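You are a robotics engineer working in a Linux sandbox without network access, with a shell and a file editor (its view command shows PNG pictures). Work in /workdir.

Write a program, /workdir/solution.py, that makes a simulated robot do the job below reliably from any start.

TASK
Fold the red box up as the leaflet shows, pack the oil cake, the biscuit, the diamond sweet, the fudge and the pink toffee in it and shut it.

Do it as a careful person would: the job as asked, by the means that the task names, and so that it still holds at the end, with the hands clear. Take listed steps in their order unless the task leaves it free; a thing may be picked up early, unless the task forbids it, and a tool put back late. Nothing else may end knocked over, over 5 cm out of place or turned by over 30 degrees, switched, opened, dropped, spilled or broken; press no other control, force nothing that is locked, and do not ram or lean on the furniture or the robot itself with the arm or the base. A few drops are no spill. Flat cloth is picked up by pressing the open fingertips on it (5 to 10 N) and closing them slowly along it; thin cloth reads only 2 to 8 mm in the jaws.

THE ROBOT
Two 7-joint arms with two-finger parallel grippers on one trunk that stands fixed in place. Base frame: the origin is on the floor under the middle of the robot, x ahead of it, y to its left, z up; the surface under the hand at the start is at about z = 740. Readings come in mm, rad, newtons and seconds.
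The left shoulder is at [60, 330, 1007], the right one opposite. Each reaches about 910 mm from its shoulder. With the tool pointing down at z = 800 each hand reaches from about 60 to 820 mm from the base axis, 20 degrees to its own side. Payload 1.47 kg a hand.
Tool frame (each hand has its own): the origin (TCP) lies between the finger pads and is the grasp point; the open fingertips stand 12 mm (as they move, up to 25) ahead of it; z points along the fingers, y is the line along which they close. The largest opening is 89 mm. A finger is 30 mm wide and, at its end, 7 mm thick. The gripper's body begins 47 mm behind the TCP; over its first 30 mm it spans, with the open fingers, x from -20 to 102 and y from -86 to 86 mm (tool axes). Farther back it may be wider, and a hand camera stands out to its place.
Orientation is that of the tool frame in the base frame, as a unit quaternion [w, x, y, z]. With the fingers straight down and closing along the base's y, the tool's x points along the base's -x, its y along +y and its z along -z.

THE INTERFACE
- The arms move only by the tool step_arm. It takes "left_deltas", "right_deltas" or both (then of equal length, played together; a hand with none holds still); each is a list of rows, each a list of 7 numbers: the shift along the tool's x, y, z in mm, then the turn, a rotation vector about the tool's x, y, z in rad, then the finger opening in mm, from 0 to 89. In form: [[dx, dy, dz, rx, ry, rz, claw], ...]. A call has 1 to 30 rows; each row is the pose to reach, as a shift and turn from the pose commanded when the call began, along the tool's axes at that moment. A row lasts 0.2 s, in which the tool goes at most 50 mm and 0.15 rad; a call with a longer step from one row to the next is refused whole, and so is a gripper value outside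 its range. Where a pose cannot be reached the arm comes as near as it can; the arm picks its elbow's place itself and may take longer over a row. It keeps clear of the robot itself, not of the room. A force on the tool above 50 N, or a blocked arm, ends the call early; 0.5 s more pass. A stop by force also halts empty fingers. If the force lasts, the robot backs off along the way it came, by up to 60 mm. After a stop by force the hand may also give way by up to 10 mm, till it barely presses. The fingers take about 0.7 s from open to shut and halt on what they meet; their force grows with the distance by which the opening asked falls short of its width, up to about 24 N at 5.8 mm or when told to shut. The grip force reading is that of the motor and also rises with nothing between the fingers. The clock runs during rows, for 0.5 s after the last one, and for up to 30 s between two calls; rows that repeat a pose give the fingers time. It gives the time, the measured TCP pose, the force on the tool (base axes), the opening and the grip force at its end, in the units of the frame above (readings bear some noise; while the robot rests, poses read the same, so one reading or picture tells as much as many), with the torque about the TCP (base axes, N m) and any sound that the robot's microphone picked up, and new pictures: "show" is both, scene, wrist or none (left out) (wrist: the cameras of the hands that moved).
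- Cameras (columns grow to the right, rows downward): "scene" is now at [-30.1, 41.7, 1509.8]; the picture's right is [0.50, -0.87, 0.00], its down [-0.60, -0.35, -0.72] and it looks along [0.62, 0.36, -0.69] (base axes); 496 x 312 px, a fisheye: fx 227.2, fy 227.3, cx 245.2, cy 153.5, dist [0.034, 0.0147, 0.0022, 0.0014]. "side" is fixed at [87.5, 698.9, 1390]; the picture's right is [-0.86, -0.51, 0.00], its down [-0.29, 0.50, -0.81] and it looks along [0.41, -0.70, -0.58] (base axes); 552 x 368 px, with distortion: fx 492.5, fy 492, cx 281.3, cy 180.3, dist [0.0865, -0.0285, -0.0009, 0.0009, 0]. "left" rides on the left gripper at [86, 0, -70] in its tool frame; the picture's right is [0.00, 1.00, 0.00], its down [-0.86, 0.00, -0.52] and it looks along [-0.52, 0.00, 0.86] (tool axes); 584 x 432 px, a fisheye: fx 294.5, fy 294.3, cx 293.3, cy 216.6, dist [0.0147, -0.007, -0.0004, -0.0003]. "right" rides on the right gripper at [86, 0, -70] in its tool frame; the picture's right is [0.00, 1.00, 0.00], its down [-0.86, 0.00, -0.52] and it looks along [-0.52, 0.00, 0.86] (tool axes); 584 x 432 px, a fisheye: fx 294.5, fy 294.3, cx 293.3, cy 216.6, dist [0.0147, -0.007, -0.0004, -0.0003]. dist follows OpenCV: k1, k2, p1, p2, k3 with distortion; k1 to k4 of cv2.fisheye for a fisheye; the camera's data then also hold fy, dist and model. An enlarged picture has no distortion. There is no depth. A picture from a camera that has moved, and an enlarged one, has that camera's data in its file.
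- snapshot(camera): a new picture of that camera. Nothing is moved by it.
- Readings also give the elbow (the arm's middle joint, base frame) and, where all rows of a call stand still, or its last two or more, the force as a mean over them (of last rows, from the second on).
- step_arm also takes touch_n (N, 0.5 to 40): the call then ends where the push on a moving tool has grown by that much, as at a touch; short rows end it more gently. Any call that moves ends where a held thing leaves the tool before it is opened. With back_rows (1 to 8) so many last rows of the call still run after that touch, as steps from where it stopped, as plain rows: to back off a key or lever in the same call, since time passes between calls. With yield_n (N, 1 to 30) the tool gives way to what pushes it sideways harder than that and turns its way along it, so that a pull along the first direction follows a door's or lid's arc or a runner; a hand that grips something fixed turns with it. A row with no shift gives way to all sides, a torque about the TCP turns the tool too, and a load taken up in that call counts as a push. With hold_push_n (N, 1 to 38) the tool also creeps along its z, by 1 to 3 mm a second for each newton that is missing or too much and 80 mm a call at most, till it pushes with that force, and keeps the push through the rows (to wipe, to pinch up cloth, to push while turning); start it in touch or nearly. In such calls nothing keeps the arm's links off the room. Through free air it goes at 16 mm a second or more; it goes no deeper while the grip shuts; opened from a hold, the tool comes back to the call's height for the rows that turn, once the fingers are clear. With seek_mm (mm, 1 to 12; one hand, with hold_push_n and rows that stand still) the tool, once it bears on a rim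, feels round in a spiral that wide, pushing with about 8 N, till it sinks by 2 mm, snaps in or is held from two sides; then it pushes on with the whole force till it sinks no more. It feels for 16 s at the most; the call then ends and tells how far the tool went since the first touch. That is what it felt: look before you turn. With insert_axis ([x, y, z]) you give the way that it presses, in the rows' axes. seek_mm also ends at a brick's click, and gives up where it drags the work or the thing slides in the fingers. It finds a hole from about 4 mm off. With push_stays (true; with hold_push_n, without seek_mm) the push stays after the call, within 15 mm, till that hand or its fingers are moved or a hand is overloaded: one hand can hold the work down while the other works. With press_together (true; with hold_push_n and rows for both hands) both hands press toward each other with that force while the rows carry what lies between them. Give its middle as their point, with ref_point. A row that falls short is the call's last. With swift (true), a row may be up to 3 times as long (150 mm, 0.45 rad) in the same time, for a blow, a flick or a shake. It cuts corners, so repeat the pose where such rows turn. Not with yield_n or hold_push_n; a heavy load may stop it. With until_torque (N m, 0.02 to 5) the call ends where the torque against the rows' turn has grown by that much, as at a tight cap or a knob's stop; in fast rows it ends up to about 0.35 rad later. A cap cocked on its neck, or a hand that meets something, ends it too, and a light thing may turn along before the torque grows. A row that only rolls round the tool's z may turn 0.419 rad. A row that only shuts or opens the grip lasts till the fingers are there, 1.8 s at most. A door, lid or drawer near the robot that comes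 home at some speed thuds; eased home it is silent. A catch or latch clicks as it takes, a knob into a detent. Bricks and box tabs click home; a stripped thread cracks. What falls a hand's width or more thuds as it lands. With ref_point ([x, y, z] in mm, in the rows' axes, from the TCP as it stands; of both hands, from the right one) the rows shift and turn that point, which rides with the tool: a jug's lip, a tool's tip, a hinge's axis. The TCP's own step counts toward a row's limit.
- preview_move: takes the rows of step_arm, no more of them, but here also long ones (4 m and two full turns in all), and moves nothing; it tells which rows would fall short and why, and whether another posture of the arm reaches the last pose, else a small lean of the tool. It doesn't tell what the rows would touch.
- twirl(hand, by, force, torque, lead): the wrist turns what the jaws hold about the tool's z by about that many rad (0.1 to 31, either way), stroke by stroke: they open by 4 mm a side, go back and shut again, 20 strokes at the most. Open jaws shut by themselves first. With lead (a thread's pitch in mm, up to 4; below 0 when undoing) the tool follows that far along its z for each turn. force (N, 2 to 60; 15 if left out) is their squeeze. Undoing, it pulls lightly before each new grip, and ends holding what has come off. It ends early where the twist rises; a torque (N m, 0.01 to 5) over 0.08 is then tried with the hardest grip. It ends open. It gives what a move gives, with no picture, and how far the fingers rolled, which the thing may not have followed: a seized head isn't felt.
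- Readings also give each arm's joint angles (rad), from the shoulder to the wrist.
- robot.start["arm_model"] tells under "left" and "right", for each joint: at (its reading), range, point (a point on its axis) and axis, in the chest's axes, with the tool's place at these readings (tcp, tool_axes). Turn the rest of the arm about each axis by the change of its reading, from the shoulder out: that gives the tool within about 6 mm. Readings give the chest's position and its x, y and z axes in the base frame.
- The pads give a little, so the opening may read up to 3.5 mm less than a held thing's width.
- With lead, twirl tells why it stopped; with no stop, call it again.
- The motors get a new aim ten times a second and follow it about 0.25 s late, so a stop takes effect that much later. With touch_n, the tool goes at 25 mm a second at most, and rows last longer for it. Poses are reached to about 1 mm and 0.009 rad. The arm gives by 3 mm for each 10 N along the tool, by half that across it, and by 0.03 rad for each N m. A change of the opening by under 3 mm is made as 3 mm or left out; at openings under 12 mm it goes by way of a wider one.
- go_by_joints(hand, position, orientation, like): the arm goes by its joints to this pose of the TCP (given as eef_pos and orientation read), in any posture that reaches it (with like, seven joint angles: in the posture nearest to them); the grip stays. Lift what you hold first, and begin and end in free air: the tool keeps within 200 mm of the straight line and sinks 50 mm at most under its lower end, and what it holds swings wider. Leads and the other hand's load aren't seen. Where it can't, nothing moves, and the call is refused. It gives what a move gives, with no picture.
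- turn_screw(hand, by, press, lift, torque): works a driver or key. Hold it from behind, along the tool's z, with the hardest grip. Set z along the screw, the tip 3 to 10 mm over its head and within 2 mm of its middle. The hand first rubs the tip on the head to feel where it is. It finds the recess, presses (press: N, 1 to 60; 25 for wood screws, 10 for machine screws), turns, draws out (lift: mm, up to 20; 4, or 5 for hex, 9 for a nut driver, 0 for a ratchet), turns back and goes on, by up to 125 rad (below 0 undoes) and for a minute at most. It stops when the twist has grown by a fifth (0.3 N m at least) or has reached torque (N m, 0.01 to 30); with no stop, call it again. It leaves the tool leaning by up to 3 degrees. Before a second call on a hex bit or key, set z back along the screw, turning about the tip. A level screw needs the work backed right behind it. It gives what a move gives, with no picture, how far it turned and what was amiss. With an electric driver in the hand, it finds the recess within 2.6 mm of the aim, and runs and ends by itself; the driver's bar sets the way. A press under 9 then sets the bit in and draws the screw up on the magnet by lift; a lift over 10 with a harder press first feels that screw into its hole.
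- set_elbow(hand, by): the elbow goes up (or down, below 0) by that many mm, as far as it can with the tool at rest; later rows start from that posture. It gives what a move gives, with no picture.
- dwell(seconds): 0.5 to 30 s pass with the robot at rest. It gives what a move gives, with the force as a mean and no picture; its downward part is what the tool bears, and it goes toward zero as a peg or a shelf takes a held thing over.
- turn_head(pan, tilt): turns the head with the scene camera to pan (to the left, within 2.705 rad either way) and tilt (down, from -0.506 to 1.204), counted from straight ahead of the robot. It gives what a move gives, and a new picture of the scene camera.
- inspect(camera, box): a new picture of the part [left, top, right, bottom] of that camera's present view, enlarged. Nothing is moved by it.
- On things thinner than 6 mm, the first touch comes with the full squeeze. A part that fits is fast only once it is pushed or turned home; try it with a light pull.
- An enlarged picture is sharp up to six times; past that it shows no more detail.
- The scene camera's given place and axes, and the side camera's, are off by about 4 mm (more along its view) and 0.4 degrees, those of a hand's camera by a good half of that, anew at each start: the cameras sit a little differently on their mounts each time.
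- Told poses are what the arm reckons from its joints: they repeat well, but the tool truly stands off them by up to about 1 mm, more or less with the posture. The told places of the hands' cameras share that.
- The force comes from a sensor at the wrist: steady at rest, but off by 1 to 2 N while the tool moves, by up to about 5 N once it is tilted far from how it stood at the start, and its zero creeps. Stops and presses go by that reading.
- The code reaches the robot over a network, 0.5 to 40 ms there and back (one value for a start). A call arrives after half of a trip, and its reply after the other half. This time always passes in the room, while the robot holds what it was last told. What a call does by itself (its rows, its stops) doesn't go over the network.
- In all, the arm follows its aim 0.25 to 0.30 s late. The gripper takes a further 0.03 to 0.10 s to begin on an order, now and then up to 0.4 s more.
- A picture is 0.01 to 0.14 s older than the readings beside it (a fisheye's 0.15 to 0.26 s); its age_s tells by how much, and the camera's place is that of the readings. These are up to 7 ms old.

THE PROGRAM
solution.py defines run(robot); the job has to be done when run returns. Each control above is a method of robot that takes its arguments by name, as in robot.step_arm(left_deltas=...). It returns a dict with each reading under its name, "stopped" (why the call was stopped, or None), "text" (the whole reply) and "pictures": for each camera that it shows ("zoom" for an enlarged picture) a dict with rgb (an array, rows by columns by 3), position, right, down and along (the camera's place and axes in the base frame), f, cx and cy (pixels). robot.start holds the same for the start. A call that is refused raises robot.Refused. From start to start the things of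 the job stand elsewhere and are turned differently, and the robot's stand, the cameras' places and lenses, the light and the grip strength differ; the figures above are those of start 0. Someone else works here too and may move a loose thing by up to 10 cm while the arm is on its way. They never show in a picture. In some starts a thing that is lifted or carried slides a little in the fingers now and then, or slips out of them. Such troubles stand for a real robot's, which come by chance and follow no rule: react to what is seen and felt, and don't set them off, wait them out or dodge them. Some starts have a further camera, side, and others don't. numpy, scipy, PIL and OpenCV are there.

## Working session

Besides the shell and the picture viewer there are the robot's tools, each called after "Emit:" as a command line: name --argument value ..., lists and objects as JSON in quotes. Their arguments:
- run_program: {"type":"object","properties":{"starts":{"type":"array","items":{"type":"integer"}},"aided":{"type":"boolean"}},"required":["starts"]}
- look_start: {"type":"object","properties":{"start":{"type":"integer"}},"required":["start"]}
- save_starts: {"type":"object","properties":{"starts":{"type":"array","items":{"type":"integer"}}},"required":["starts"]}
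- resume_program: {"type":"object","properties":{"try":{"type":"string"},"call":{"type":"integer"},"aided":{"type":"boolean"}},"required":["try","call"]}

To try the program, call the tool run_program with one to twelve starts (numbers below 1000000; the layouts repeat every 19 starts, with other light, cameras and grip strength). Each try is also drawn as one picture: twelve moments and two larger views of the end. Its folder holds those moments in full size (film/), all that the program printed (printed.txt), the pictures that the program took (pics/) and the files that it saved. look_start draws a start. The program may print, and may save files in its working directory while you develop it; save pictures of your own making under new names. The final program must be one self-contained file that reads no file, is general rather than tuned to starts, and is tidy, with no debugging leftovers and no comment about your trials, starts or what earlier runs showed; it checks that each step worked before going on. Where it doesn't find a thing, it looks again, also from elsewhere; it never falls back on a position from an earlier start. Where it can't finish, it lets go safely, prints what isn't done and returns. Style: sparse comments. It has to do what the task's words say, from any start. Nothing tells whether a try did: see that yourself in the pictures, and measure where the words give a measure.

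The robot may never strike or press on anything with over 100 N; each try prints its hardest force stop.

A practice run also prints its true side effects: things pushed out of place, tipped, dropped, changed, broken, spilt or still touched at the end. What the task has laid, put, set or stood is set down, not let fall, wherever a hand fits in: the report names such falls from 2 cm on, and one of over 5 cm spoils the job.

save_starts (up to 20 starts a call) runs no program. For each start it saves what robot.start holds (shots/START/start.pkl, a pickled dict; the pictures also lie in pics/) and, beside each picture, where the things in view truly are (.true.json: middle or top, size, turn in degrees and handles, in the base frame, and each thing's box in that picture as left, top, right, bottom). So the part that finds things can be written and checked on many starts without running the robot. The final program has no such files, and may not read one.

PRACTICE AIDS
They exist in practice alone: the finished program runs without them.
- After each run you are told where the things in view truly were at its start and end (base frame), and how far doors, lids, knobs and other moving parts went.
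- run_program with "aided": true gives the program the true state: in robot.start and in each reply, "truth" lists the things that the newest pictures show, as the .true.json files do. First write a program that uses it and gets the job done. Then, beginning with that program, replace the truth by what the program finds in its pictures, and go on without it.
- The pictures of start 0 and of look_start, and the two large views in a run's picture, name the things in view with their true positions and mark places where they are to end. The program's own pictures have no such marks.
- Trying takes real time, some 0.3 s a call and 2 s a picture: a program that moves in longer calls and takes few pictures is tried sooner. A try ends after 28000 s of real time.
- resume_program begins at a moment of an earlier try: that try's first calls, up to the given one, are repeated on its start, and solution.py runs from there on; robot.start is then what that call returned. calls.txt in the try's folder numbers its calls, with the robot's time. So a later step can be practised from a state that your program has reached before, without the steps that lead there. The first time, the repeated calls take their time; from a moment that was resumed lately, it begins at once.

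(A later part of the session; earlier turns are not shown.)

```bash
cd /workdir && cat src/6_job.py
```

```text
# ---------------------------------------------------------------- the job

class Job(Arms):
    def __init__(self, robot):
        super().__init__(robot)
        self.place, self.folds, self.ground = vec(480, -150, 180), {}, None
        self.board, self.sweets = None, {}

    def world(self, pose):
        return placed(pose[0], self.place), rz(self.place[2]) @ pose[1], pose[2]

    def do(self, **paths):
        self.play({hand: [self.world(pose) for pose in path] for hand, path in paths.items()})

    def slide(self, route, poses):
        """Moves the box over the table by hands that keep these poses on it."""
        paths = {hand: [] for hand in poses}
        for self.place in [*route, route[-1]]:
            for hand, pose in poses.items():
                paths[hand].append(self.world(pose))
        self.play(paths, 12)

    def feel(self, hand, pose, force):
        return self.touch(hand, self.world(pose), force)

    def tip(self, hand, x=0):
        return unplaced(self.fingertip(hand, x), self.place)

    def attempt(self, what, step, *args):
        for _ in range(3):
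            try:
                if step(*args):
                    return
            except Stopped:
                self.let_go()
                self.look()
        raise Unfinished(f'could not {what}')

    def let_go(self):
        """Sets down a sweet that is held, opens both hands a little and takes them up and away."""
        for hand in ('right', 'left'):
            with suppress(Stopped, self.robot.Refused):
                self.aim[hand] = (*self.pose(hand), self.aim[hand][2])
                if hand == 'left' and self.has_sweet():
                    self.touch(hand, raised(self.aim[hand], -100), 1.5)
                free = (*self.aim[hand][:2], min(self.width(hand) + 10, 89))
                self.play({hand: [free] * 3 + [withdrawn(free, 50), raised(withdrawn(free, 50), 70)]}, 20)

    # ------------------------------------------------------------ looking

    def stand_aside(self):
        self.swing('left', (vec(300, 480, 1050), rz(90) @ DOWN, 89))
        self.swing('right', (vec(280, -520, 1050), rz(-90) @ DOWN, 89))

    def find_card(self):
        self.stand_aside()
        for pan, tilt in ((-0.2, 0.95), (-0.7, 0.9), (0.4, 0.9)):
            self.reply = self.robot.turn_head(pan=pan, tilt=tilt)
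            pic = self.picture('scene')
            place = match_card(pic, self.folds, self.place)
            if place is not None:
                self.place = place
                self.ground = self.ground or Ground(pic, place)
                return
        raise Unfinished('the red box was not found')

    def calibrate(self, hand):
        """Finds how a hand's camera sits on its mount, from four views of the flat blank."""
        sign, pics = 1 if hand == 'right' else -1, []
        middle = placed(vec(0, 90 * sign, 270), self.place)
        for x, y, azimuth in ((-130, 60, 120), (50, 60, 120), (50, -30, 10), (-20, -130, -100)):
            way = middle + vec(x, sign * y, 0) - SHOULDERS[hand]
            position = SHOULDERS[hand] + way * min(1, 600 / np.linalg.norm(way))
            position[0] = min(position[0], 540)
            pose = position, rz(sign * azimuth - 180) @ DOWN, 89
            self.play({hand: [pose] * 3})
            pics.append(self.picture(hand))
        place, _, mount, share = fit_card(pics, self.place, self.folds, calibrate=True)
        if share > 0.6:
            self.ground.corner += np.clip(place[:2] - self.place[:2], -10, 10)
            self.place, self.mounts[hand] = place, mount
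        else:
            self.find_card()
        return share > 0.6

    def park(self):
        paths = {}
        for hand, y in (('left', -170), ('right', 200)):
            position, rot, opening = self.aim[hand]
            position, rot = unplaced(position, self.place), rz(-self.place[2]) @ rot
            position[2] = max(position[2], 110)
            azimuth = bearing(rot[:, 0]) if hand == 'left' else 90
            paths[hand] = [(position, rot, opening)] + [(vec(0, y, 200), rz(azimuth - 90) @ ACROSS, 89)] * 3
        self.do(**paths)

    def turn_left(self, azimuth):
        """Turns the parked left hand, so that its camera stands at this azimuth of the box frame."""
        pose = self.world((vec(0, -170, 200), rz(azimuth - 90) @ ACROSS, 89))
        if abs(wrap(bearing(pose[1][:, 0]) - bearing(self.aim['left'][1][:, 0]))) > 30 or self.is_twisted('left'):
            self.swing('left', pose)

    def overview(self):
        if not self.folds.get('back'):
            self.park()
            return self.picture('right')
        if not np.allclose(self.aim['right'][0], self.world(AWAY)[0], atol=30):
            here = unplaced(self.aim['right'][0], self.place)
            self.do(right=[(vec(here[0], max(here[1], 330), 300), AWAY[1], 89), AWAY])
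        return self.view(placed(vec(66, 40, 0), self.place), self.place[2] + 180, 260)

    def look(self, options=None, loose=()):
        """Finds the box anew, with the folds named in options at one of the angles given there."""
        for _ in range(2):
            pics = [self.overview()]
            folds = guess_folds(pics, self.place, self.folds, options or {})
            place, folds, _, share = fit_card(pics, self.place, folds, loose)
            if share > 0.5:
                self.place, self.folds = place, folds
                return
            self.find_card()
        raise Unfinished('the red box does not look as it should')

    # ------------------------------------------------------------ the tray

    def arrange(self):
        """Strokes the blank along with both hands' fingertips, to where both hands can work on it."""
        press = {'left': tip_at(vec(0, -100, 0), rx(12) @ ACROSS, 0, x=-15), 'right': tip_at(vec(0, 190, 0), ACROSS, 0)}
        spots, goal = np.array([pose[0] for pose in press.values()]), self.ground.best(FOLDING)
        for _ in range(14):
            now, best = self.ground.cost(FOLDING, np.array([self.place, goal]))
            if now < best + 20:
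                return
            start, route = self.place, self.ground.route(self.place, goal)
            travel = [np.linalg.norm(placed(spots, place) - placed(spots, start), axis=1).max() for place in route]
            route = route[:max(2, np.searchsorted(np.maximum.accumulate(travel), 100))]
            self.do(**{hand: [raised(pose, z) for z in (40, 15, 7, 4, 2, 0)] for hand, pose in press.items()})
            self.slide(start + (route - start) * OVERSTROKE, press)
            self.do(**{hand: [raised(pose, z) for z in (5, 30)] for hand, pose in press.items()})
            self.place = start + (route[-1] - start) * 0.9
            self.look()
        raise Unfinished('could not slide the blank into reach')

    @contextmanager
    def holding(self, hand, pose, pushes=(9, 17, 24, 28)):
        """Presses the box's floor down, in stages that each take out the sideways load."""
        if not self.feel(hand, raised(pose, -8), 2):
            raise Unfinished("the box's floor was not felt")
        strain = self.pose(hand)[1][:, 2] * pushes[-1] * 0.8
        for push in pushes:
            sideways = self.force(hand) * (1, 1, 0)
            strain += sideways
            self.sync(hand)
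            position, rot, opening = self.aim[hand]
            self.play({hand: [(position + sideways * t, rot, opening) for t in (0.5, 1, 1, 1, 1)]},
                      hold_push_n=push, push_stays=True)
        try:
            yield
        finally:
            self.sync(hand)
            here = self.aim[hand]
            self.aim[hand] = (here[0] + strain, *here[1:])
            self.play({hand: [(here[0] + strain / 2, *here[1:])] + [raised(here, z) for z in (0, 8, 20, 20)]})
            self.sync(hand)

    def bite(self, hand, azimuth, edge, force):
        """Slides a pad along the table into a flap's edge till it grips; gives the pad's x and z, or None."""
        def pad(x, z):
            return at_wall(azimuth, [finger(x, z, 6, 40, 1)])[0]

        idle, outward = self.force(hand), rz(self.place[2] + azimuth)[:, 0]
        self.feel(hand, pad(edge + 8, -5), 1.5)
        x, z = edge - 4.5, self.tip(hand)[2] - 3.6
        if z > 1.5:
            return None
        self.do(**{hand: [pad(edge + d, z) for d in (6, 3, -0.5, -4.5, -4.5, -4.5)]})
        for _ in range(3):
            missing = force - (self.force(hand) - idle) @ outward
            if abs(missing) < 1:
                break
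            x -= np.clip(missing / 1.4, -3, 5)
            self.do(**{hand: [pad(x, z)] * 3})
        return (x, z) if (self.force(hand) - idle) @ outward > force / 2 else None

    def lift_side(self, hand, azimuth):
        """Opens a side by the friction of a pad on its edge, far enough for a finger to get under it."""
        def pad(x, z):
            return at_wall(azimuth, [finger(81.5 + x, z, 6, 40, 1)])[0]

        def felt():
            return rz(-azimuth) @ self.tip(hand) + vec(20.8 - 81.5, 0, -2)

        def arc(angles):
            self.do(**{hand: [pad(radius * c, z + 1.5 * min(1, s * 10) + (radius + 3) * s)
                              for c, s in zip(*cos_sin([*angles, angles[-1]]))]})

        grip = self.bite(hand, azimuth, 131.5, 12.5)
        if not grip:
            return False
        error = felt()[0] - 49
        self.place[:2] += rz(self.place[2] + azimuth)[:2, 0] * error
        radius, z = grip[0] - error - 81.5, grip[1]
        arc(np.linspace(4, 32, 8))
        arc(np.linspace(32, 84 - bearing(felt()[::2]), 7)[1:])
        self.do(**{hand: [pad(30, 38.5), pad(38, 39), pad(57, 36)]})
        return True

    def fold_side(self, side):
        worker, helper, azimuth = ('left', 'right', 0) if side > 0 else ('right', 'left', 180)
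        name, hold = ('side', side), holder(side, -20 * side, 0, 0)
        start = at_wall(azimuth, [finger(139.5, 5, 6, 40, 1)])[0]
        flat = self.folds.get(name, 0) < 12
        self.turn_left(90 * side)
        self.do(**{helper: [raised(hold, 60), raised(hold, 4)], worker: [raised(start, 90)] + [start] * 2 * flat})
        with self.holding(helper, hold):
            if not flat or self.lift_side(worker, azimuth):
                self.do(**{worker: at_wall(azimuth, crease_path())})
                self.folds.update({name: 88, ('ear', side, 1): -17, ('ear', side, -1): -17})
            self.do(**{worker: [raised(start, 90)]})
        self.look({name: range(0, 101, 10)}, [name])
        return self.folds[name] > 80

    def fold_ear(self, side, end):
        worker, helper = ('right', 'left')[::end]
        name, hold, path = ('ear', side, end), holder(-end, -20 * side, -30 * end, 60), ear_path(side, end)
        self.turn_left(-90 * end)
        self.do(**{helper: [raised(hold, 70), raised(hold, 4)], worker: path[:2]})
        with self.holding(helper, hold, (9, 17, 24)):
            self.do(**{worker: path[2:]})
        self.folds[name], before = 82, self.place
        self.look({name: (-20, 0, 20, 40)}, [('side', 1), ('side', -1)])
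        return self.folds[name] > 60 and (np.abs(self.place - before) < (6, 6, 3)).all()

    def lift_front(self):
        hold, start = holder(1, 0, 35, 50), at_wall(-90, [finger(194, 5, 6, 40, 1)])[0]
        self.turn_left(180)
        self.do(right=[raised(hold, 70), raised(hold, 4)], left=[raised(start, 90), start, start])
        with self.holding('right', hold):
            grip = self.bite('left', -90, 186, 10)
            for path in scoop_path(*grip) if grip else [[raised(start, 90)]]:
                self.do(left=at_wall(-90, path))
        self.folds.update(front=21 * bool(grip), top=5, inner=5)
        self.look({'front': range(0, 41, 10)}, ['front'])
        return self.folds['front'] > 10

    def roll_front(self):
        hold, path = holder(1, 0, 35, 50), at_wall(-90, roll_path())
        self.turn_left(180)
        self.do(right=[raised(hold, 70), raised(hold, 4)], left=[raised(path[0], 80), path[0]])
        with self.holding('right', hold):
            self.do(left=path)
            home = any(self.pinch_home(out) for out in (4, 6, 8))
            self.do(left=[wall(8, 12)] * 2 + [wall(z, 40, out=-8) for z in (8, 8, 90)])
            home = home and self.lock_tabs()
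        if home:
            self.folds.update(dict.fromkeys(['front', 'top', 'inner', ('side', 1), ('side', -1)], 90))
        self.look(None if home else dict.fromkeys(('front', 'top', 'inner'), range(0, 91, 10)))
        return home

    def pinch_home(self, out):
        """Lifts the inner wall a little as the jaws close on it, for its tabs scrape over the floor."""
        self.do(left=[wall(9, 0, out=2)] * 2 + [wall(11, 0, out=out)] * 3 + [wall(8, 0, out=1)] * 2)
        return 7 < self.width('left') < 13

    def lock_tabs(self):
        """Presses the front wall's top down, which snaps the inner wall's tabs into their slots."""
        self.do(left=[wall(90, 0), wall(70, 0), wall(62, 0)])
        if not self.feel('left', wall(45, 0), 3):
            self.do(left=[wall(80, 0)])
            return False
        self.do(left=[wall(z, 0) for z in (50, 46, 42, 38) for _ in range(4)])
        height = self.tip('left')[2]
        self.do(left=[wall(60, 0), wall(80, 0)])
        return 49 < height < 54.5

    def fold_tray(self):
        self.find_card()
        self.attempt('see the blank clearly', self.calibrate, 'right')
        self.look()
        self.arrange()
        self.attempt('see the blank clearly', self.calibrate, 'left')
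        self.look()
        for side in (1, -1):
            self.attempt('fold a side up', self.fold_side, side)
        for end in (1, -1):
            for side in (-1, 1):
                self.attempt('fold an ear in', self.fold_ear, side, end)
        self.attempt('lift the front flap', self.lift_front)
        self.attempt('roll the front wall over', self.roll_front)

    # ------------------------------------------------------------ the lid

    def grip_wall(self):
        self.fly(self.world(wall(80, 40)))
        self.do(left=[wall(12, 40), wall(12, 0), wall(12, 0)])
        return 7 < self.width('left') < 13

    def release_wall(self):
        self.do(left=[wall(12, 30)] * 3 + [wall(90, 30)])

    def tip_tray(self, tilts, **others):
        self.do(left=[wall(12, 0, tilt) for tilt in tilts], **others)

    def take_flap(self, name):
        """Grips a wing or the tuck flap and raises the lid by it; a lid that lies low is tipped up first."""
        back, angle = self.folds.get('back', 0), self.folds.get(name, 0)
        tilt = (30 - back) * (back < 27)
        opening, back = (60, back) if tilt else (89, max(back + 5, 35))
        start = flap(name, angle, opening, floor=tilt, back=back)
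        self.do(right=[raised(withdrawn(start, 100), 60)])
        if tilt:
            self.tip_tray(np.linspace(0, tilt, 8))
        self.do(right=[withdrawn(start, 80), start] + [flap(name, angle, 0, floor=tilt, back=back)] * 2)
        held = 1.5 < self.width('right') < 6
        if not held:
            self.do(right=[start, start, withdrawn(start, 80)])
        if tilt:
            steps = np.linspace(0, 1, 7)
            follow = [flap(name, angle, 0, floor=tilt * (1 - t), back=back + (50 - back) * t) for t in steps]
            self.tip_tray(tilt * (1 - steps), **{'right': follow} if held else {})
        return held

    def fold_wing(self, side):
        name = ('wing', side)
        if not self.take_flap(name):
            return False
        back, angle = 50 if side > 0 else 45, self.folds.get(name, 0)
        if self.folds.get('back', 0) < 27:
            self.do(right=[flap(name, angle, 0, back=a) for a in [*range(50, 90, 7), *[90] * 12, *range(85, 50, -7)]])
            self.folds['back'] = 32
        self.do(right=[flap(name, a, 4, back=back) for a in [angle] * 3 + [*np.linspace(angle, 90, 12)]])
        self.do(right=[flap(name, a, 0, back=back) for a in [90, 90, *np.linspace(90, 132, 8), *[132] * 8]])
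        held = self.width('right') > 1.5
        free = flap(name, 75, 40, back=back)
        self.do(right=[flap(name, a, 4, back=back) for a in np.linspace(132, 75, 7)] + [free, free, withdrawn(free, 90)])
        self.folds[name] = 72 * held
        return held

    def fold_tuck(self):
        if not self.take_flap('tuck'):
            return False
        angles = [*np.linspace(self.folds.get('tuck', 0), 145, 15), *[145] * 40]
        self.do(right=[flap('tuck', a, 0, back=np.interp(a, (0, 60, 145), (35, 32, 6))) for a in angles])
        held = self.width('right') > 1.5
        free = flap('tuck', 85, 50, back=15)
        self.do(right=[flap('tuck', *a[:2], back=a[2]) for a in np.linspace((140, 0, 8), (85, 0, 15), 7)]
                + [free, free, withdrawn(free, 70)])
        self.folds.update(tuck=85 * held, back=13)
        return held

    def crease_wings(self):
        """The wings only slip in past the side walls if they lean a little inward."""
        self.do(right=[(vec(0, 260, 200), ACROSS, 0)] + wing_path(1) + wing_path(-1) + [(vec(0, 330, 200), DOWN, 0)])
        self.folds.update({('wing', 1): 92, ('wing', -1): 92})

    def raise_lid(self):
        """Tips the tray to get under the lid, and creases the back wall so that the lid stays up."""
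        start = pusher(30, floor=25, back=8)
        self.do(right=[raised(withdrawn(start, 70), 40)])
        self.tip_tray(np.linspace(0, 25, 7), right=[withdrawn(start, 70)])
        self.do(right=[start, pusher(15, floor=25, back=13), pusher(floor=25, back=13)])
        tilts = np.linspace(25, 0, 6)
        self.tip_tray(tilts, right=[pusher(floor=tilt, back=45 - 1.28 * tilt) for tilt in tilts])
        self.do(right=[pusher(back=back, lid=lid) for back, lid in [*np.linspace((45, 0), (90, 15), 10), *[(90, 15)] * 15]])
        self.do(right=[pusher(gap, back=back, lid=lid) for gap, back, lid in np.linspace((0, 90, 15), (15, 40, 5), 7)])
        self.do(right=[withdrawn(pusher(35, back=40), 70)])
        self.folds['back'] = 40

    def fold_lid(self):
        flaps = [('wing', 1), ('wing', -1), 'tuck']
        if self.grip_wall():
            self.slide(np.linspace(self.place, self.ground.best(PACKING), 6), {'left': wall(12, 0)})
            self.do(right=[(vec(60, 300, 280), flap(('wing', 1), 0, 60, back=80)[1], 60)])
            if all(self.folds.get(('wing', side), 0) > 60 or self.fold_wing(side) for side in (1, -1)) and self.fold_tuck():
                self.crease_wings()
                self.raise_lid()
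        self.release_wall()
        self.look({'back': range(0, 71, 10), **dict.fromkeys(flaps, (0, 25, 50))}, ['back'])
        return min(self.folds.get(name, 0) for name in flaps) > 80

    # ------------------------------------------------------------ the sweets

    def has_sweet(self):
        return self.width('left') > 14 and self.reply['left_grasp_force'] > 1.2

    def in_box(self, name):
        """The sweet's outline in the box frame."""
        return unplaced(lifted(footprint(name, self.sweets[name]), 0), self.place)[:, :2]

    def view(self, point, azimuth, z=190):
        self.fly(vantage(point, azimuth, z))
        return self.picture('left')

    def find_sweets(self):
        for point in (vec(560, 150), vec(450, 300), vec(700, 100), vec(450, 0)):
            self.board = find_board(self.view(point, 200, 280), point)
            if self.board is not None:
                self.sweets = dict.fromkeys(SWEETS, self.board)
                return
        raise Unfinished('the board with the sweets was not found')

    def seek(self, pic, name, near):
        """Tells whether the picture shows the sweet about there, and notes its place."""
        base = 3 if beyond(unplaced(np.r_[near[:2], 0], self.place)[:2], WALLS) < 0 else BOARD_TOP
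        place, score = find_sweet(pic, SWEETS[name], near, base)
        if score > 0.33:
            self.sweets[name] = place
        return score > 0.33

    def spot(self, name):
        """Looks for a sweet where it was last, from other sides, and then all along the way to the box."""
        last = self.sweets[name]
        views = [(last, 0), (last, -70), (last, 70)] + [(point, 0) for point in np.linspace(self.place, self.board, 4)]
        while views:
            point, turn = views.pop(0)
            near_box = np.linalg.norm(point[:2] - self.place[:2]) < 130
            pic = self.view(point, (self.place[2] + 200 if near_box else 270) + turn)
            if not self.seek(pic, name, point):
                continue
            for other, place in self.sweets.items():
                if other != name and np.linalg.norm(place[:2] - point[:2]) < 130:
                    self.seek(pic, other, place)
            if np.linalg.norm(self.sweets[name][:2] - point[:2]) < 45 or len(views) < 2:
                return
            views[0] = (self.sweets[name], turn)
        raise Unfinished(f'the {name} was not found')

    def squeeze(self, sweet):
        """Closes the jaws by steps till they hold the sweet lightly."""
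        (position, rot, _), opening = self.aim['left'], sweet.grip
        for _ in range(8):
            self.play({'left': [(position, rot, opening + gap) for gap in (5, 5, 0, 0)]})
            force = self.reply['left_grasp_force']
            if force > 2.8:
                return True
            opening = max(opening - (5 - force) * sweet.give, 15)
        return False

    def pick(self, name, place, lean, opening):
        self.fly(grasp(place, lean, CARRY, opening))
        self.play({'left': [grasp(place, lean, 45, opening)]})
        self.touch('left', grasp(place, lean, -3, opening), 2, 2.5)
        z = self.fingertip('left')[2] - TABLE + 2.5
        if z < 18:
            self.play({'left': [(*grasp(place, lean, z, SWEETS[name].grip)[:2], opening)] * 2})
            if self.squeeze(SWEETS[name]):
                opening = self.aim['left'][2]
            else:
                self.play({'left': [(*self.aim['left'][:2], opening)] * 3})
        self.play({'left': [grasp(place, lean, height, opening) for height in (z + 3, z + 12, CARRY)]}, 25)
        return self.has_sweet()

    def put(self, name, place, lean):
        """Sets the sweet down by touch; keeps it if it would stand higher than the box's walls."""
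        sweet, opening = SWEETS[name], self.aim['left'][2]
        self.fly(grasp(place, lean, CARRY, opening))
        if self.has_sweet():
            self.touch('left', grasp(place, lean, 0, opening), 1.5, 2)
            if self.fingertip('left')[2] - TABLE + sweet.height < 48:
                opening = max(np.ptp(sweet.outline[:, 1]), opening) + 7
                self.play({'left': [(*raised(self.aim['left'], 0.7)[:2], opening)] * 4})
                self.sweets[name] = place
            self.play({'left': [grasp(place, lean, CARRY, opening)]}, 15)
        return not self.has_sweet()

    def pack(self, name):
        sweet = SWEETS[name]
        for _ in range(5):
            self.spot(name)
            if beyond(self.in_box(name), INSIDE).max() < 3:
                return
            others = [other for other in SWEETS if other != name]
            place, lean, opening = best_grasp(sweet, self.sweets[name], [footprint(n, self.sweets[n]) for n in others], self.place)
            if self.pick(name, place, lean, opening):
                slot = free_slot(sweet, [self.in_box(other) for other in others])
                if not self.put(name, np.r_[placed(np.r_[slot[:2], 0], self.place)[:2], slot[2] + self.place[2]], lean):
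                    self.put(name, place, lean)
                self.look(loose=['back'])
        raise Unfinished(f'could not pack the {name}')

    # ------------------------------------------------------------ shutting

    def push_lid(self, *corners):
        """Pushes the lid through these angles of the back wall and the lid; tells whether it went freely."""
        angles = [angle for a, b in zip(corners, corners[1:]) for angle in np.linspace(a, b, 8)]
        return not self.play({'right': [self.world(pusher(back=back, lid=lid)) for back, lid in angles]}, 5, touch_n=10)

    def shut(self):
        back, lid = self.folds['back'], self.folds.get('lid', 0)
        start = pusher(35, back=back, lid=lid)
        self.fly(self.world(ramp(-110, 130)))
        self.do(left=[ramp(-65.5, 80), ramp(-65.5, 66)], right=[raised(withdrawn(start, 70), 40), withdrawn(start, 70), start])
        if self.feel('left', ramp(-65.5, 47), 2):
            top = self.tip('left', -15)[2]
            self.do(left=[ramp(-65.5, top - 4)] * 2, right=[pusher(back=back, lid=lid)])
            if self.push_lid((back, lid), (90, max(lid, 35)), (90, 70)):
                self.push_lid((90, 70), (90, 80))
                self.do(left=[ramp(-67.5, top + 2), ramp(-78.5, top), ramp(-78.5, top - 7)])
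                self.push_lid((90, 80), (90, 93))
                self.folds.update(back=90, lid=90)
        self.play({'right': [withdrawn(self.aim['right'], distance) for distance in (10, 40, 160)]}, 15)
        self.do(left=[ramp(-92, 77), ramp(-152, 157)])
        self.look({'back': range(30, 91, 10), 'lid': range(0, 91, 10)}, ['lid'])
        return self.folds['lid'] > 84
```

```bash
cd /workdir && cat L; cat dev/spy.py; cat dev/state.py; ls; ls runs 2>/dev/null | tail; ls dev
```

```text
#!/bin/bash
# ./L run pattern : print matching log lines
d=runs/$1; [ -d $d ] && f=$d/log.txt || f=$(ls runs/$1*/log.txt)
cat $f | grep -E "${2:-.}" | cut -c1-${W:-200}


# ======== practice harness (not part of the program)
import sys as _sys, pickle as _pk, traceback as _tb, time as _tm
np.set_printoptions(suppress=True, linewidth=200, precision=1)
_log = open('log.txt', 'w')
def note(*a): _log.write(' '.join(str(x) for x in a) + '\n'); _log.flush()
_pics = []
def _short(n): return ''.join(w[0] for w in n.split()[2:]).upper()
class Spy:
    def __init__(s, robot):
        s.robot, s.start, s.n, s.T, s.job, s.last = robot, robot.start, 0, {}, None, {}
        s.Refused = robot.Refused
        for t in robot.start.get('truth') or []: s.T[t['name']] = t
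    def __getattr__(s, name):
        def call(**k):
            s.n += 1; f = _sys._getframe(1); where = []
            while f:
                if f.f_code.co_name not in ('play', 'do', 'call', '<genexpr>', '<listcomp>', 'attempt', '__enter__', '__exit__', 'feel') and 'self' in f.f_locals and isinstance(f.f_locals['self'], Arms):
                    where.append(f.f_code.co_name); s.job = f.f_locals['self']
                f = f.f_back
            try: r = getattr(s.robot, name)(**k)
            except Exception as e: note(f'[{s.n}] REFUSED', name, where, e); raise
            seen = r.get('truth') or []
            for t in seen: s.T[t['name']] = t
            out = f"[{s.n}] {r.get('time', '')} {'<'.join(where[:2])} {name if name != 'step_arm' else ''}"
            if name == 'snapshot':
                _pics.append(dict(n=s.n, cam=k['camera'], where=where, pic=r['pictures'][k['camera']], truth={t['name']: t for t in seen}, all=dict(s.T), place=np.array(s.job.place), folds=dict(s.job.folds), mounts=dict(s.job.mounts)))
            for h in ('left', 'right'):
                if h + '_deltas' in k or k.get('hand') == h:
                    F = np.array(r.get(h + '_mean force', r[h + '_force'])); q = np.degrees(r[h + '_joint angles']).round().astype(int)
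                    out += f" |{h[0]} F={(F @ rz(s.job.place[2])).round(1)} w={r[h + '_gripper_width']}"
                    if r[h + '_grasp_force'] > 1 and r[h + '_gripper_width'] > 12: out += f" gf={r[h + '_grasp_force']}"
                    if h + '_deltas' in k and not r['stopped'] and 'hold_push_n' not in k:
                        p, R, _ = s.job.aim[h]; e = np.array(r[h + '_eef_pos']) - p - R @ k[h + '_deltas'][-1][:3]
                        if np.linalg.norm(e) > 2 + np.linalg.norm(F) * .8: out += f' ERR={e.round(1)}'
                        w_, x_, y_, z_ = r[h + '_orientation']; er = Rotation.from_matrix(Rotation.from_quat([x_, y_, z_, w_]).as_matrix() @ (R @ spin(np.degrees(k[h + '_deltas'][-1][3:6]))).T).as_rotvec() * 1000
                        if np.linalg.norm(er) > 10 and np.linalg.norm(F) < 1.5: out += f' ERRrot={er.round()}'
                    if name != 'step_arm' or abs(q[0]) > 160 or abs(q[2]) > 160 or abs(q[4]) > 100 or abs(q[6]) > 168 or q[3] > 170: out += f' q={q}'
            if r.get('heard'): out += f" HEARD {r['heard']}"
            if r.get('stopped') and 'as much as was asked' not in r['stopped']: out += ' left-tool' if 'left the tool' in r['stopped'] else ' STOP ' + r['stopped'][:160]
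            odd = [l for l in r['text'].split('\n') if l and not re.match(r'stops so far|(left|right)_|(left|right) joints allow|time|chest|head|stopped|heard|truth|pictures|age', l)]
            if odd and name == 'step_arm': out += ' ODD ' + ' / '.join(odd)[:260]
            for t in seen:
                if 'now' in t and abs(t['now'] - s.last.get(t['name'], 0)) > 2.5: out += f" {_short(t['name'])}={t['now']:.0f}"; s.last[t['name']] = t['now']
                elif 'centre' in t and 'now' not in t and np.linalg.norm(np.subtract(t['centre'], s.last.setdefault(t['name'], t['centre']))) > 6 and t['name'] not in ('cotton wick', 'oil cup'):
                    out += f" <{t['name']} {t['centre']} {t.get('yaw')} {t.get('tilt')}>"; s.last[t['name']] = t['centre']
            note(out)
            return r
        return call
def _watch(cls, name):
    f = getattr(cls, name)
    def g(self, *a, **k):
        r = f(self, *a, **k); r_ = np.round(r, 1) if isinstance(r, tuple) else r; b = self.robot.T.get('red box'); e = ''
        if b and name in ('look', 'calibrate'): e = f"err={np.r_[(self.place[:2] - b['centre'][:2]) @ rz(b['yaw'])[:2, :2], wrap(self.place[2] - b['yaw'])]}"
        note('   ==', name, a if name != 'look' else '', '->', r_, self.place, e, {(n if isinstance(n, str) else n[0] + str(n[1:])).replace(' ', ''): round(float(v)) for n, v in self.folds.items() if name == 'look' and a and n in [*(a[0] or ()), *(a[1] if len(a) > 1 else ())]} or '', _share[-1:] if name in ('look', 'calibrate') else '')
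        return r
    setattr(cls, name, g)
_share = []; _fit = fit_card
def fit_card(*a, **k):
    r = _fit(*a, **k); _share.append(round(float(r[-1]), 2)); return r
for _n in ('look', 'calibrate', 'arrange', 'bite', 'fold_side', 'fold_ear', 'roll_front', 'lock_tabs', 'fold_wing', 'fold_tuck', 'lift_front', 'raise_lid', 'pick', 'put', 'pack', 'shut', 'grip_wall', 'spot', 'fold_lid', 'let_go'):
    if hasattr(Job, _n): _watch(Job, _n)
_find = find_sweet
def find_sweet(pic, sweet, near, base):
    p, s = _find(pic, sweet, near, base); n = [k for k, v in SWEETS.items() if v is sweet][0]; t = _spy[0].T.get(n)
    note('      see', n, p, round(s, 2), '' if not t else f"err={p[:2] - t['centre'][:2]} {wrap(p[2] - t['yaw'] + 33.2 * (n == 'diamond sweet'), 0, sweet.period) * (sweet.period > 45):.0f}")
    return p, s
_spy = []
_run = run
def run(robot):
    t0 = _tm.time()
    _spy.append(Spy(robot))
    try: _run(_spy[0])
    except Exception: note(_tb.format_exc())
    finally:
        note('real', round(_tm.time() - t0))
        if _pics and _pics[0]['truth']: _pk.dump(_pics, open('data.pkl', 'wb'))
"""python3 dev/state.py RUN CALL -> source of resumed(robot) with the job's state at that call"""
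import pickle, sys, numpy as np
d = [e for e in pickle.load(open(f'/workdir/runs/{sys.argv[1]}/data.pkl', 'rb')) if e['n'] <= int(sys.argv[2]) + 1][-1]
print(f'''

def resumed(robot):
    self = Job(robot)
    self.place, self.folds = vec(*{np.round(d['place'], 1).tolist()}), {({k: round(float(v)) for k, v in d['folds'].items()})}
    self.mounts = {{k: np.array(v) for k, v in {({k: np.round(v, 3).tolist() for k, v in d['mounts'].items()})}.items()}}
    for hand in SHOULDERS:
        p, R = self.pose(hand); x, y, z, w = Rotation.from_matrix(R).as_quat().tolist()
        self.reply = robot.go_by_joints(hand=hand, position=(p + (0, 0, 20)).tolist(), orientation=[w, x, y, z], like=list(self.reply[hand + '_joint angles']))
        self.aim[hand] = (p + (0, 0, 20), R, 89)
    return self
''')
L
__pycache__
dev
geo.py
last.sh
mk.sh
pics
runs
sheet.py
shots
solution.py
src
start0
util.py
v
053_start7
054_start7
055_start7
056_start0
057_start0
057_start1
057_start17
057_start7
058_start0
058_start7
e1.py
e10.py
e11.py
e12.py
e13.py
e14.py
e15.py
e16.py
e17.py
e18.py
e19.py
e2.py
e20.py
e21.py
e22.py
e23.py
e3.py
e4.py
e5.py
e6.py
e7.py
e8.py
e8b.py
e9.py
job.py
lay.py
lib.py
mock.py
moves.py
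off.py
pic.py
spy.py
st.py
state.py
sub.py
sw.py
sw1.py
sw2.py
sw3.py
sw4.py
sw5.py
sw6.py
sw7.py
t1.py
t2.py
t3.py
```

```bash
cd /workdir && W=190 ./L 058_start7 '.' | awk '/roll_front \(\)/{f=1} f' | head -70; W=190 ./L 058_start7 '.' | tail -32
```

```text
   == roll_front () -> True [ 452.5 -287.   179.6]   
[176] 341.8 fly<grip_wall  |l F=[ 0.1  0.5 -0.1] w=39.6
[177] 343.9 grip_wall<g  |l F=[0.2 0.1 0.3] w=9.2
   == grip_wall () -> True [ 452.5 -287.   179.6]   
[178] 347.0 slide<fold_lid  |l F=[-0.   0.1  0.1] w=9.2 <red box [440.0, -181.0, 742.0] -180.0 0>
[179] 349.9 fold_lid<g  |r F=[0.5 0.  0.5] w=59.9
[180] 352.1 take_flap<fold_wing  |r F=[ 0.7 -0.2  0. ] w=59.9
[181] 354.3 tip_tray<take_flap  |l F=[0.1 0.1 0.1] w=9.2 <red box [440.0, -169.0, 784.0] -180.0 29>
[182] 356.6 take_flap<fold_wing  |r F=[0.5 0.  0. ] w=2.9
[183] 358.6 tip_tray<take_flap  |l F=[-0.7 -2.4  0.1] w=9.5 |r F=[1.6 2.4 0. ] w=3.2 <red box [440.0, -179.0, 744.0] -180.0 1>
[184] 363.8 fold_wing<g  |r F=[0.4 0.2 0.2] w=2.9
[185] 369.5 fold_wing<g  |r F=[1.3 0.  0.5] w=5.2 RLW=86 L=4
[186] 373.9 fold_wing<g  |r F=[0.9 0.6 1.6] w=3.2 RLW=132
[187] 378.5 fold_wing<g  |r F=[0.2 0.  0. ] w=40.0 RLW=71
   == fold_wing (1,) -> True [ 440. -180.  180.]   
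[188] 381.4 take_flap<fold_wing  |r F=[ 0.2 -0.3  0.3] w=88.7
[189] 383.2 take_flap<fold_wing  |r F=[ 0.8 -0.3  0.3] w=2.9
[190] 389.0 fold_wing<g  |r F=[-1.1  0.5  1.1] w=4.9 LLW=86
[191] 393.4 fold_wing<g  |r F=[-0.2  1.6  2.1] w=3.2 LLW=132
[192] 402.3 fold_wing<g  |r F=[ 0.5 -0.5 -0.3] w=40.0 LLW=77
   == fold_wing (-1,) -> True [ 440. -180.  180.]   
[193] 405.1 take_flap<fold_tuck  |r F=[ 0.5 -0.1 -0.1] w=88.7
[194] 407.6 take_flap<fold_tuck  |r F=[ 0.4 -1.   0.1] w=2.9 L=0
[195] 412.4 fold_tuck<g  |r F=[-0.2 -0.1  0.2] w=2.9 LF=145
[196] 417.0 fold_tuck<g  |r F=[0.  0.1 0.4] w=3.2
[197] 421.6 fold_tuck<g  |r F=[0.  0.1 0.3] w=3.2
[198] 425.1 fold_tuck<g  |r F=[ 0.2 -0.1 -0.1] w=49.7 LF=86
   == fold_tuck () -> True [ 440. -180.  180.]   
[199] 431.7 crease_wings<fold_lid  |r F=[3.8 1.6 0.6] w=0.0 <red box [452.0, -177.0, 742.0] -174.0 0> RLW=123
[200] 438.2 crease_wings<fold_lid  |r F=[3.6 1.4 0.6] w=0.0
[201] 444.8 crease_wings<fold_lid  |r F=[-2.2 -0.6  2.4] w=0.0 <red box [436.0, -181.0, 742.0] 178.0 0> LLW=150
[202] 451.4 crease_wings<fold_lid  |r F=[-1.9 -0.7  2.4] w=0.0
[203] 457.8 crease_wings<fold_lid  |r F=[-0.   0.2 -0.1] w=0.0
[204] 459.9 raise_lid<g  |r F=[ 0.6 -0.1  0.1] w=0.0
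[205] 461.9 tip_tray<raise_lid  |l F=[-0.2  0.7  0.2] w=9.2 |r F=[ 0.6  0.  -0.2] w=0.0 <red box [440.0, -173.0, 777.0] -180.0 25>
[206] 463.3 raise_lid<g  |r F=[ 0.7  0.1 -0.2] w=0.0 LLW=90
[207] 465.0 tip_tray<raise_lid  |l F=[ 0.3 -0.2  0.3] w=9.2 |r F=[0.7 0.6 0. ] w=0.0 <red box [440.0, -180.0, 743.0] -180.0 0> L=4
[208] 470.6 raise_lid<g  |r F=[ 0.5  0.5 -0.1] w=0.0 L=13 RLW=71
[209] 472.6 raise_lid<g  |r F=[0.4 0.  0.2] w=0.0 L=0
[210] 473.6 raise_lid<g  |r F=[ 0.8 -0.5 -0.3] w=0.0
   == raise_lid () -> None [ 440. -180.  180.]   
[211] 475.5 release_wall<fold_lid  |l F=[ 0.  -0.1  0.1] w=30.4
[212] 478.8 overview<look  |r F=[0.3 0.  0.1] w=88.7
[213] 481.0 fly<view  |l F=[ 0.2  0.4 -0. ] w=88.7 BW=39
[214]  picture<view snapshot
   == look  -> None [ 439.2 -176.6  180.5] err=[ 0.8 -3.4  0.5] {'back': 47, 'wing(1,)': 92, 'wing(-1,)': 92, 'tuck': 85} [0.8]
   == fold_lid () -> True [ 439.2 -176.6  180.5]   
[215] 486.2 fly<view  |l F=[-0.3 -0.1 -0.1] w=88.7
[216]  picture<view snapshot
[217] 489.2 fly<view  |l F=[-0.1  0.1 -0. ] w=88.7 ERR=[-2.1  0.4 -0.2]
[218]  picture<view snapshot
      see oil cake [594.8 119.2   0. ] 0.61 err=[-4.2 -4.8] -0
      see biscuit [583.6  44.    0. ] 0.48 err=[-0.4  1. ] -0
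      see diamond sweet [520.4 109.2  21. ] 0.18 err=[-0.6 12.2] -63
      see fudge [506.   16.4  12. ] 0.8 err=[-0.   0.4] -1
      see pink toffee [443.2  70.4  15. ] 0.78 err=[-0.8  0.4] 3
[219] 490.8 fly<view  |l F=[-0.4 -0.2  0.2] w=88.7
[220]  picture<view snapshot
      see oil cake [598.  120.8   0. ] 0.71 err=[-1.  -3.2] -0
      see biscuit [584.   43.6   0. ] 0.56 err=[-0.   0.6] -0
      see diamond sweet [521.2  98.   84. ] 0.59 err=[0.2 1. ] 0
   == spot ('oil cake',) -> None [ 439.2 -176.6  180.5]   
[221] 492.7 fly<pick  |l F=[-0.6  0.  -0.2] w=62.8
[222] 493.5 pick<g  |l F=[-0.2  0.   0.2] w=62.8
[223] 497.4 touch<pick  |l F=[-0.2 -0.1  0.6] w=62.8
[224] 498.4 pick<g  |l F=[ 0.1 -0.1  0.1] w=62.8
[225] 500.2 squeeze<pick  |l F=[ 0.3 -0.1  0.7] w=41.2 gf=2.6
[226] 501.7 squeeze<pick  |l F=[ 0.6 -0.2  2.2] w=39.2 gf=5.0
[227] 503.1 pick<g  |l F=[-0.  -0.1 -0.4] w=39.2 gf=4.5 ERR=[-2.6  1.5 -0.5] <oil cake [596.0, 125.0, 817.0] 109.0 0>
   == pick ('oil cake', array([598. , 120.8, 270. ]), 0, np.float64(63.0)) -> True [ 439.2 -176.6  180.5]   
[338] 729.0 fly<shut  |l F=[-0.4  0.  -0.2] w=0.0 ERR=[0.2 0.9 3.4]
[339] 731.8 shut<g  |l F=[-0.2  0.  -0.1] w=0.0 ERR=[0.2 0.9 3.6] |r F=[0.7 0.3 0. ] w=0.0
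[340] 733.5 touch<shut  |l F=[-0.3 -0.2  0.1] w=0.0
[341] 734.5 shut<g  |l F=[ 1.3 -0.1  6.3] w=0.0 |r F=[ 0.7 -0.2 -0.2] w=0.0
[342] 739.9 push_lid<shut  |r F=[ 0.7 -0.  -0.1] w=0.0 L=22
[343] 745.2 push_lid<shut  |r F=[0.5 0.8 0.1] w=0.0 L=32
[344] 747.8 push_lid<shut  |r F=[0.9 2.1 2.1] w=0.0 L=41 RLW=68
[345] 750.7 shut<g  |r F=[ 0.4 -0.2  0.1] w=0.0
[346] 752.1 shut<g  |l F=[-0.2 -0.1 -0.5] w=0.0 ERR=[0.9 2.1 2.5] ERRrot=[-7. -6. 10.]
[347] 754.5 overview<look  |r F=[0.3 0.2 0.4] w=88.7
[348] 758.0 fly<view  |l F=[-0.3  0.3 -0.3] w=88.7 ERR=[2.3 1.4 3.8] ERRrot=[-4. -4. 13.] L=17
[349]  picture<view snapshot
   == look  -> None [ 441.1 -175.   180.3] err=[ 1.9 -4.   0.3] {'back': 60, 'lid': -10} [0.78]
   == shut () -> False [ 441.1 -175.   180.3]   
[350] 761.8 fly<shut  |l F=[-0.3  0.2 -0.3] w=0.0 ERR=[1.5 1.5 3.1] ERRrot=[-9. -5. 11.]
[351] 764.6 shut<g  |l F=[-0.4  0.1 -0.1] w=0.0 ERR=[2.4 1.4 3.4] ERRrot=[-9. -6.  9.] |r F=[ 0.7  0.1 -0.2] w=0.0
[352] 766.4 touch<shut  |l F=[-0.  -0.6  0.1] w=0.0
[353] 767.5 shut<g  |l F=[ 1.5 -1.   6.8] w=0.0 |r F=[ 0.4 -0.   0. ] w=0.0
[354] 772.9 push_lid<shut  |r F=[0.7 0.2 0. ] w=0.0 L=24
[355] 778.2 push_lid<shut  |r F=[0.4 0.5 0.2] w=0.0 L=34
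[356] 780.5 push_lid<shut  |r F=[1.  1.7 1.4] w=0.0 L=42
[357] 783.5 shut<g  |r F=[ 0.2 -0.2  0.3] w=0.0
[358] 785.0 shut<g  |l F=[-0.2  0.  -0.1] w=0.0 ERR=[2.1 2.8 2.4] ERRrot=[-14.  -8.  12.]
[359] 787.5 overview<look  |r F=[ 0.7 -0.1 -0.2] w=88.7
[360] 791.0 fly<view  |l F=[ 0.1  0.5 -0. ] w=88.7 ERR=[3.3 2.9 3.9] ERRrot=[-14.  -6.  10.] L=18
[361]  picture<view snapshot
   == look  -> None [ 442.  -174.2  179.9] err=[ 2.  -3.8 -0.1] {'back': 60, 'lid': -13} [0.84]
   == shut () -> False [ 442.  -174.2  179.9]   
[362] 793.8 let_go<g  |r F=[ 0.1  0.  -0.2] w=88.7
[363] 796.6 let_go<g  |l F=[-0.5  0.1 -0.5] w=88.7
   == let_go () -> None [ 442.  -174.2  179.9]   
real 1524
```

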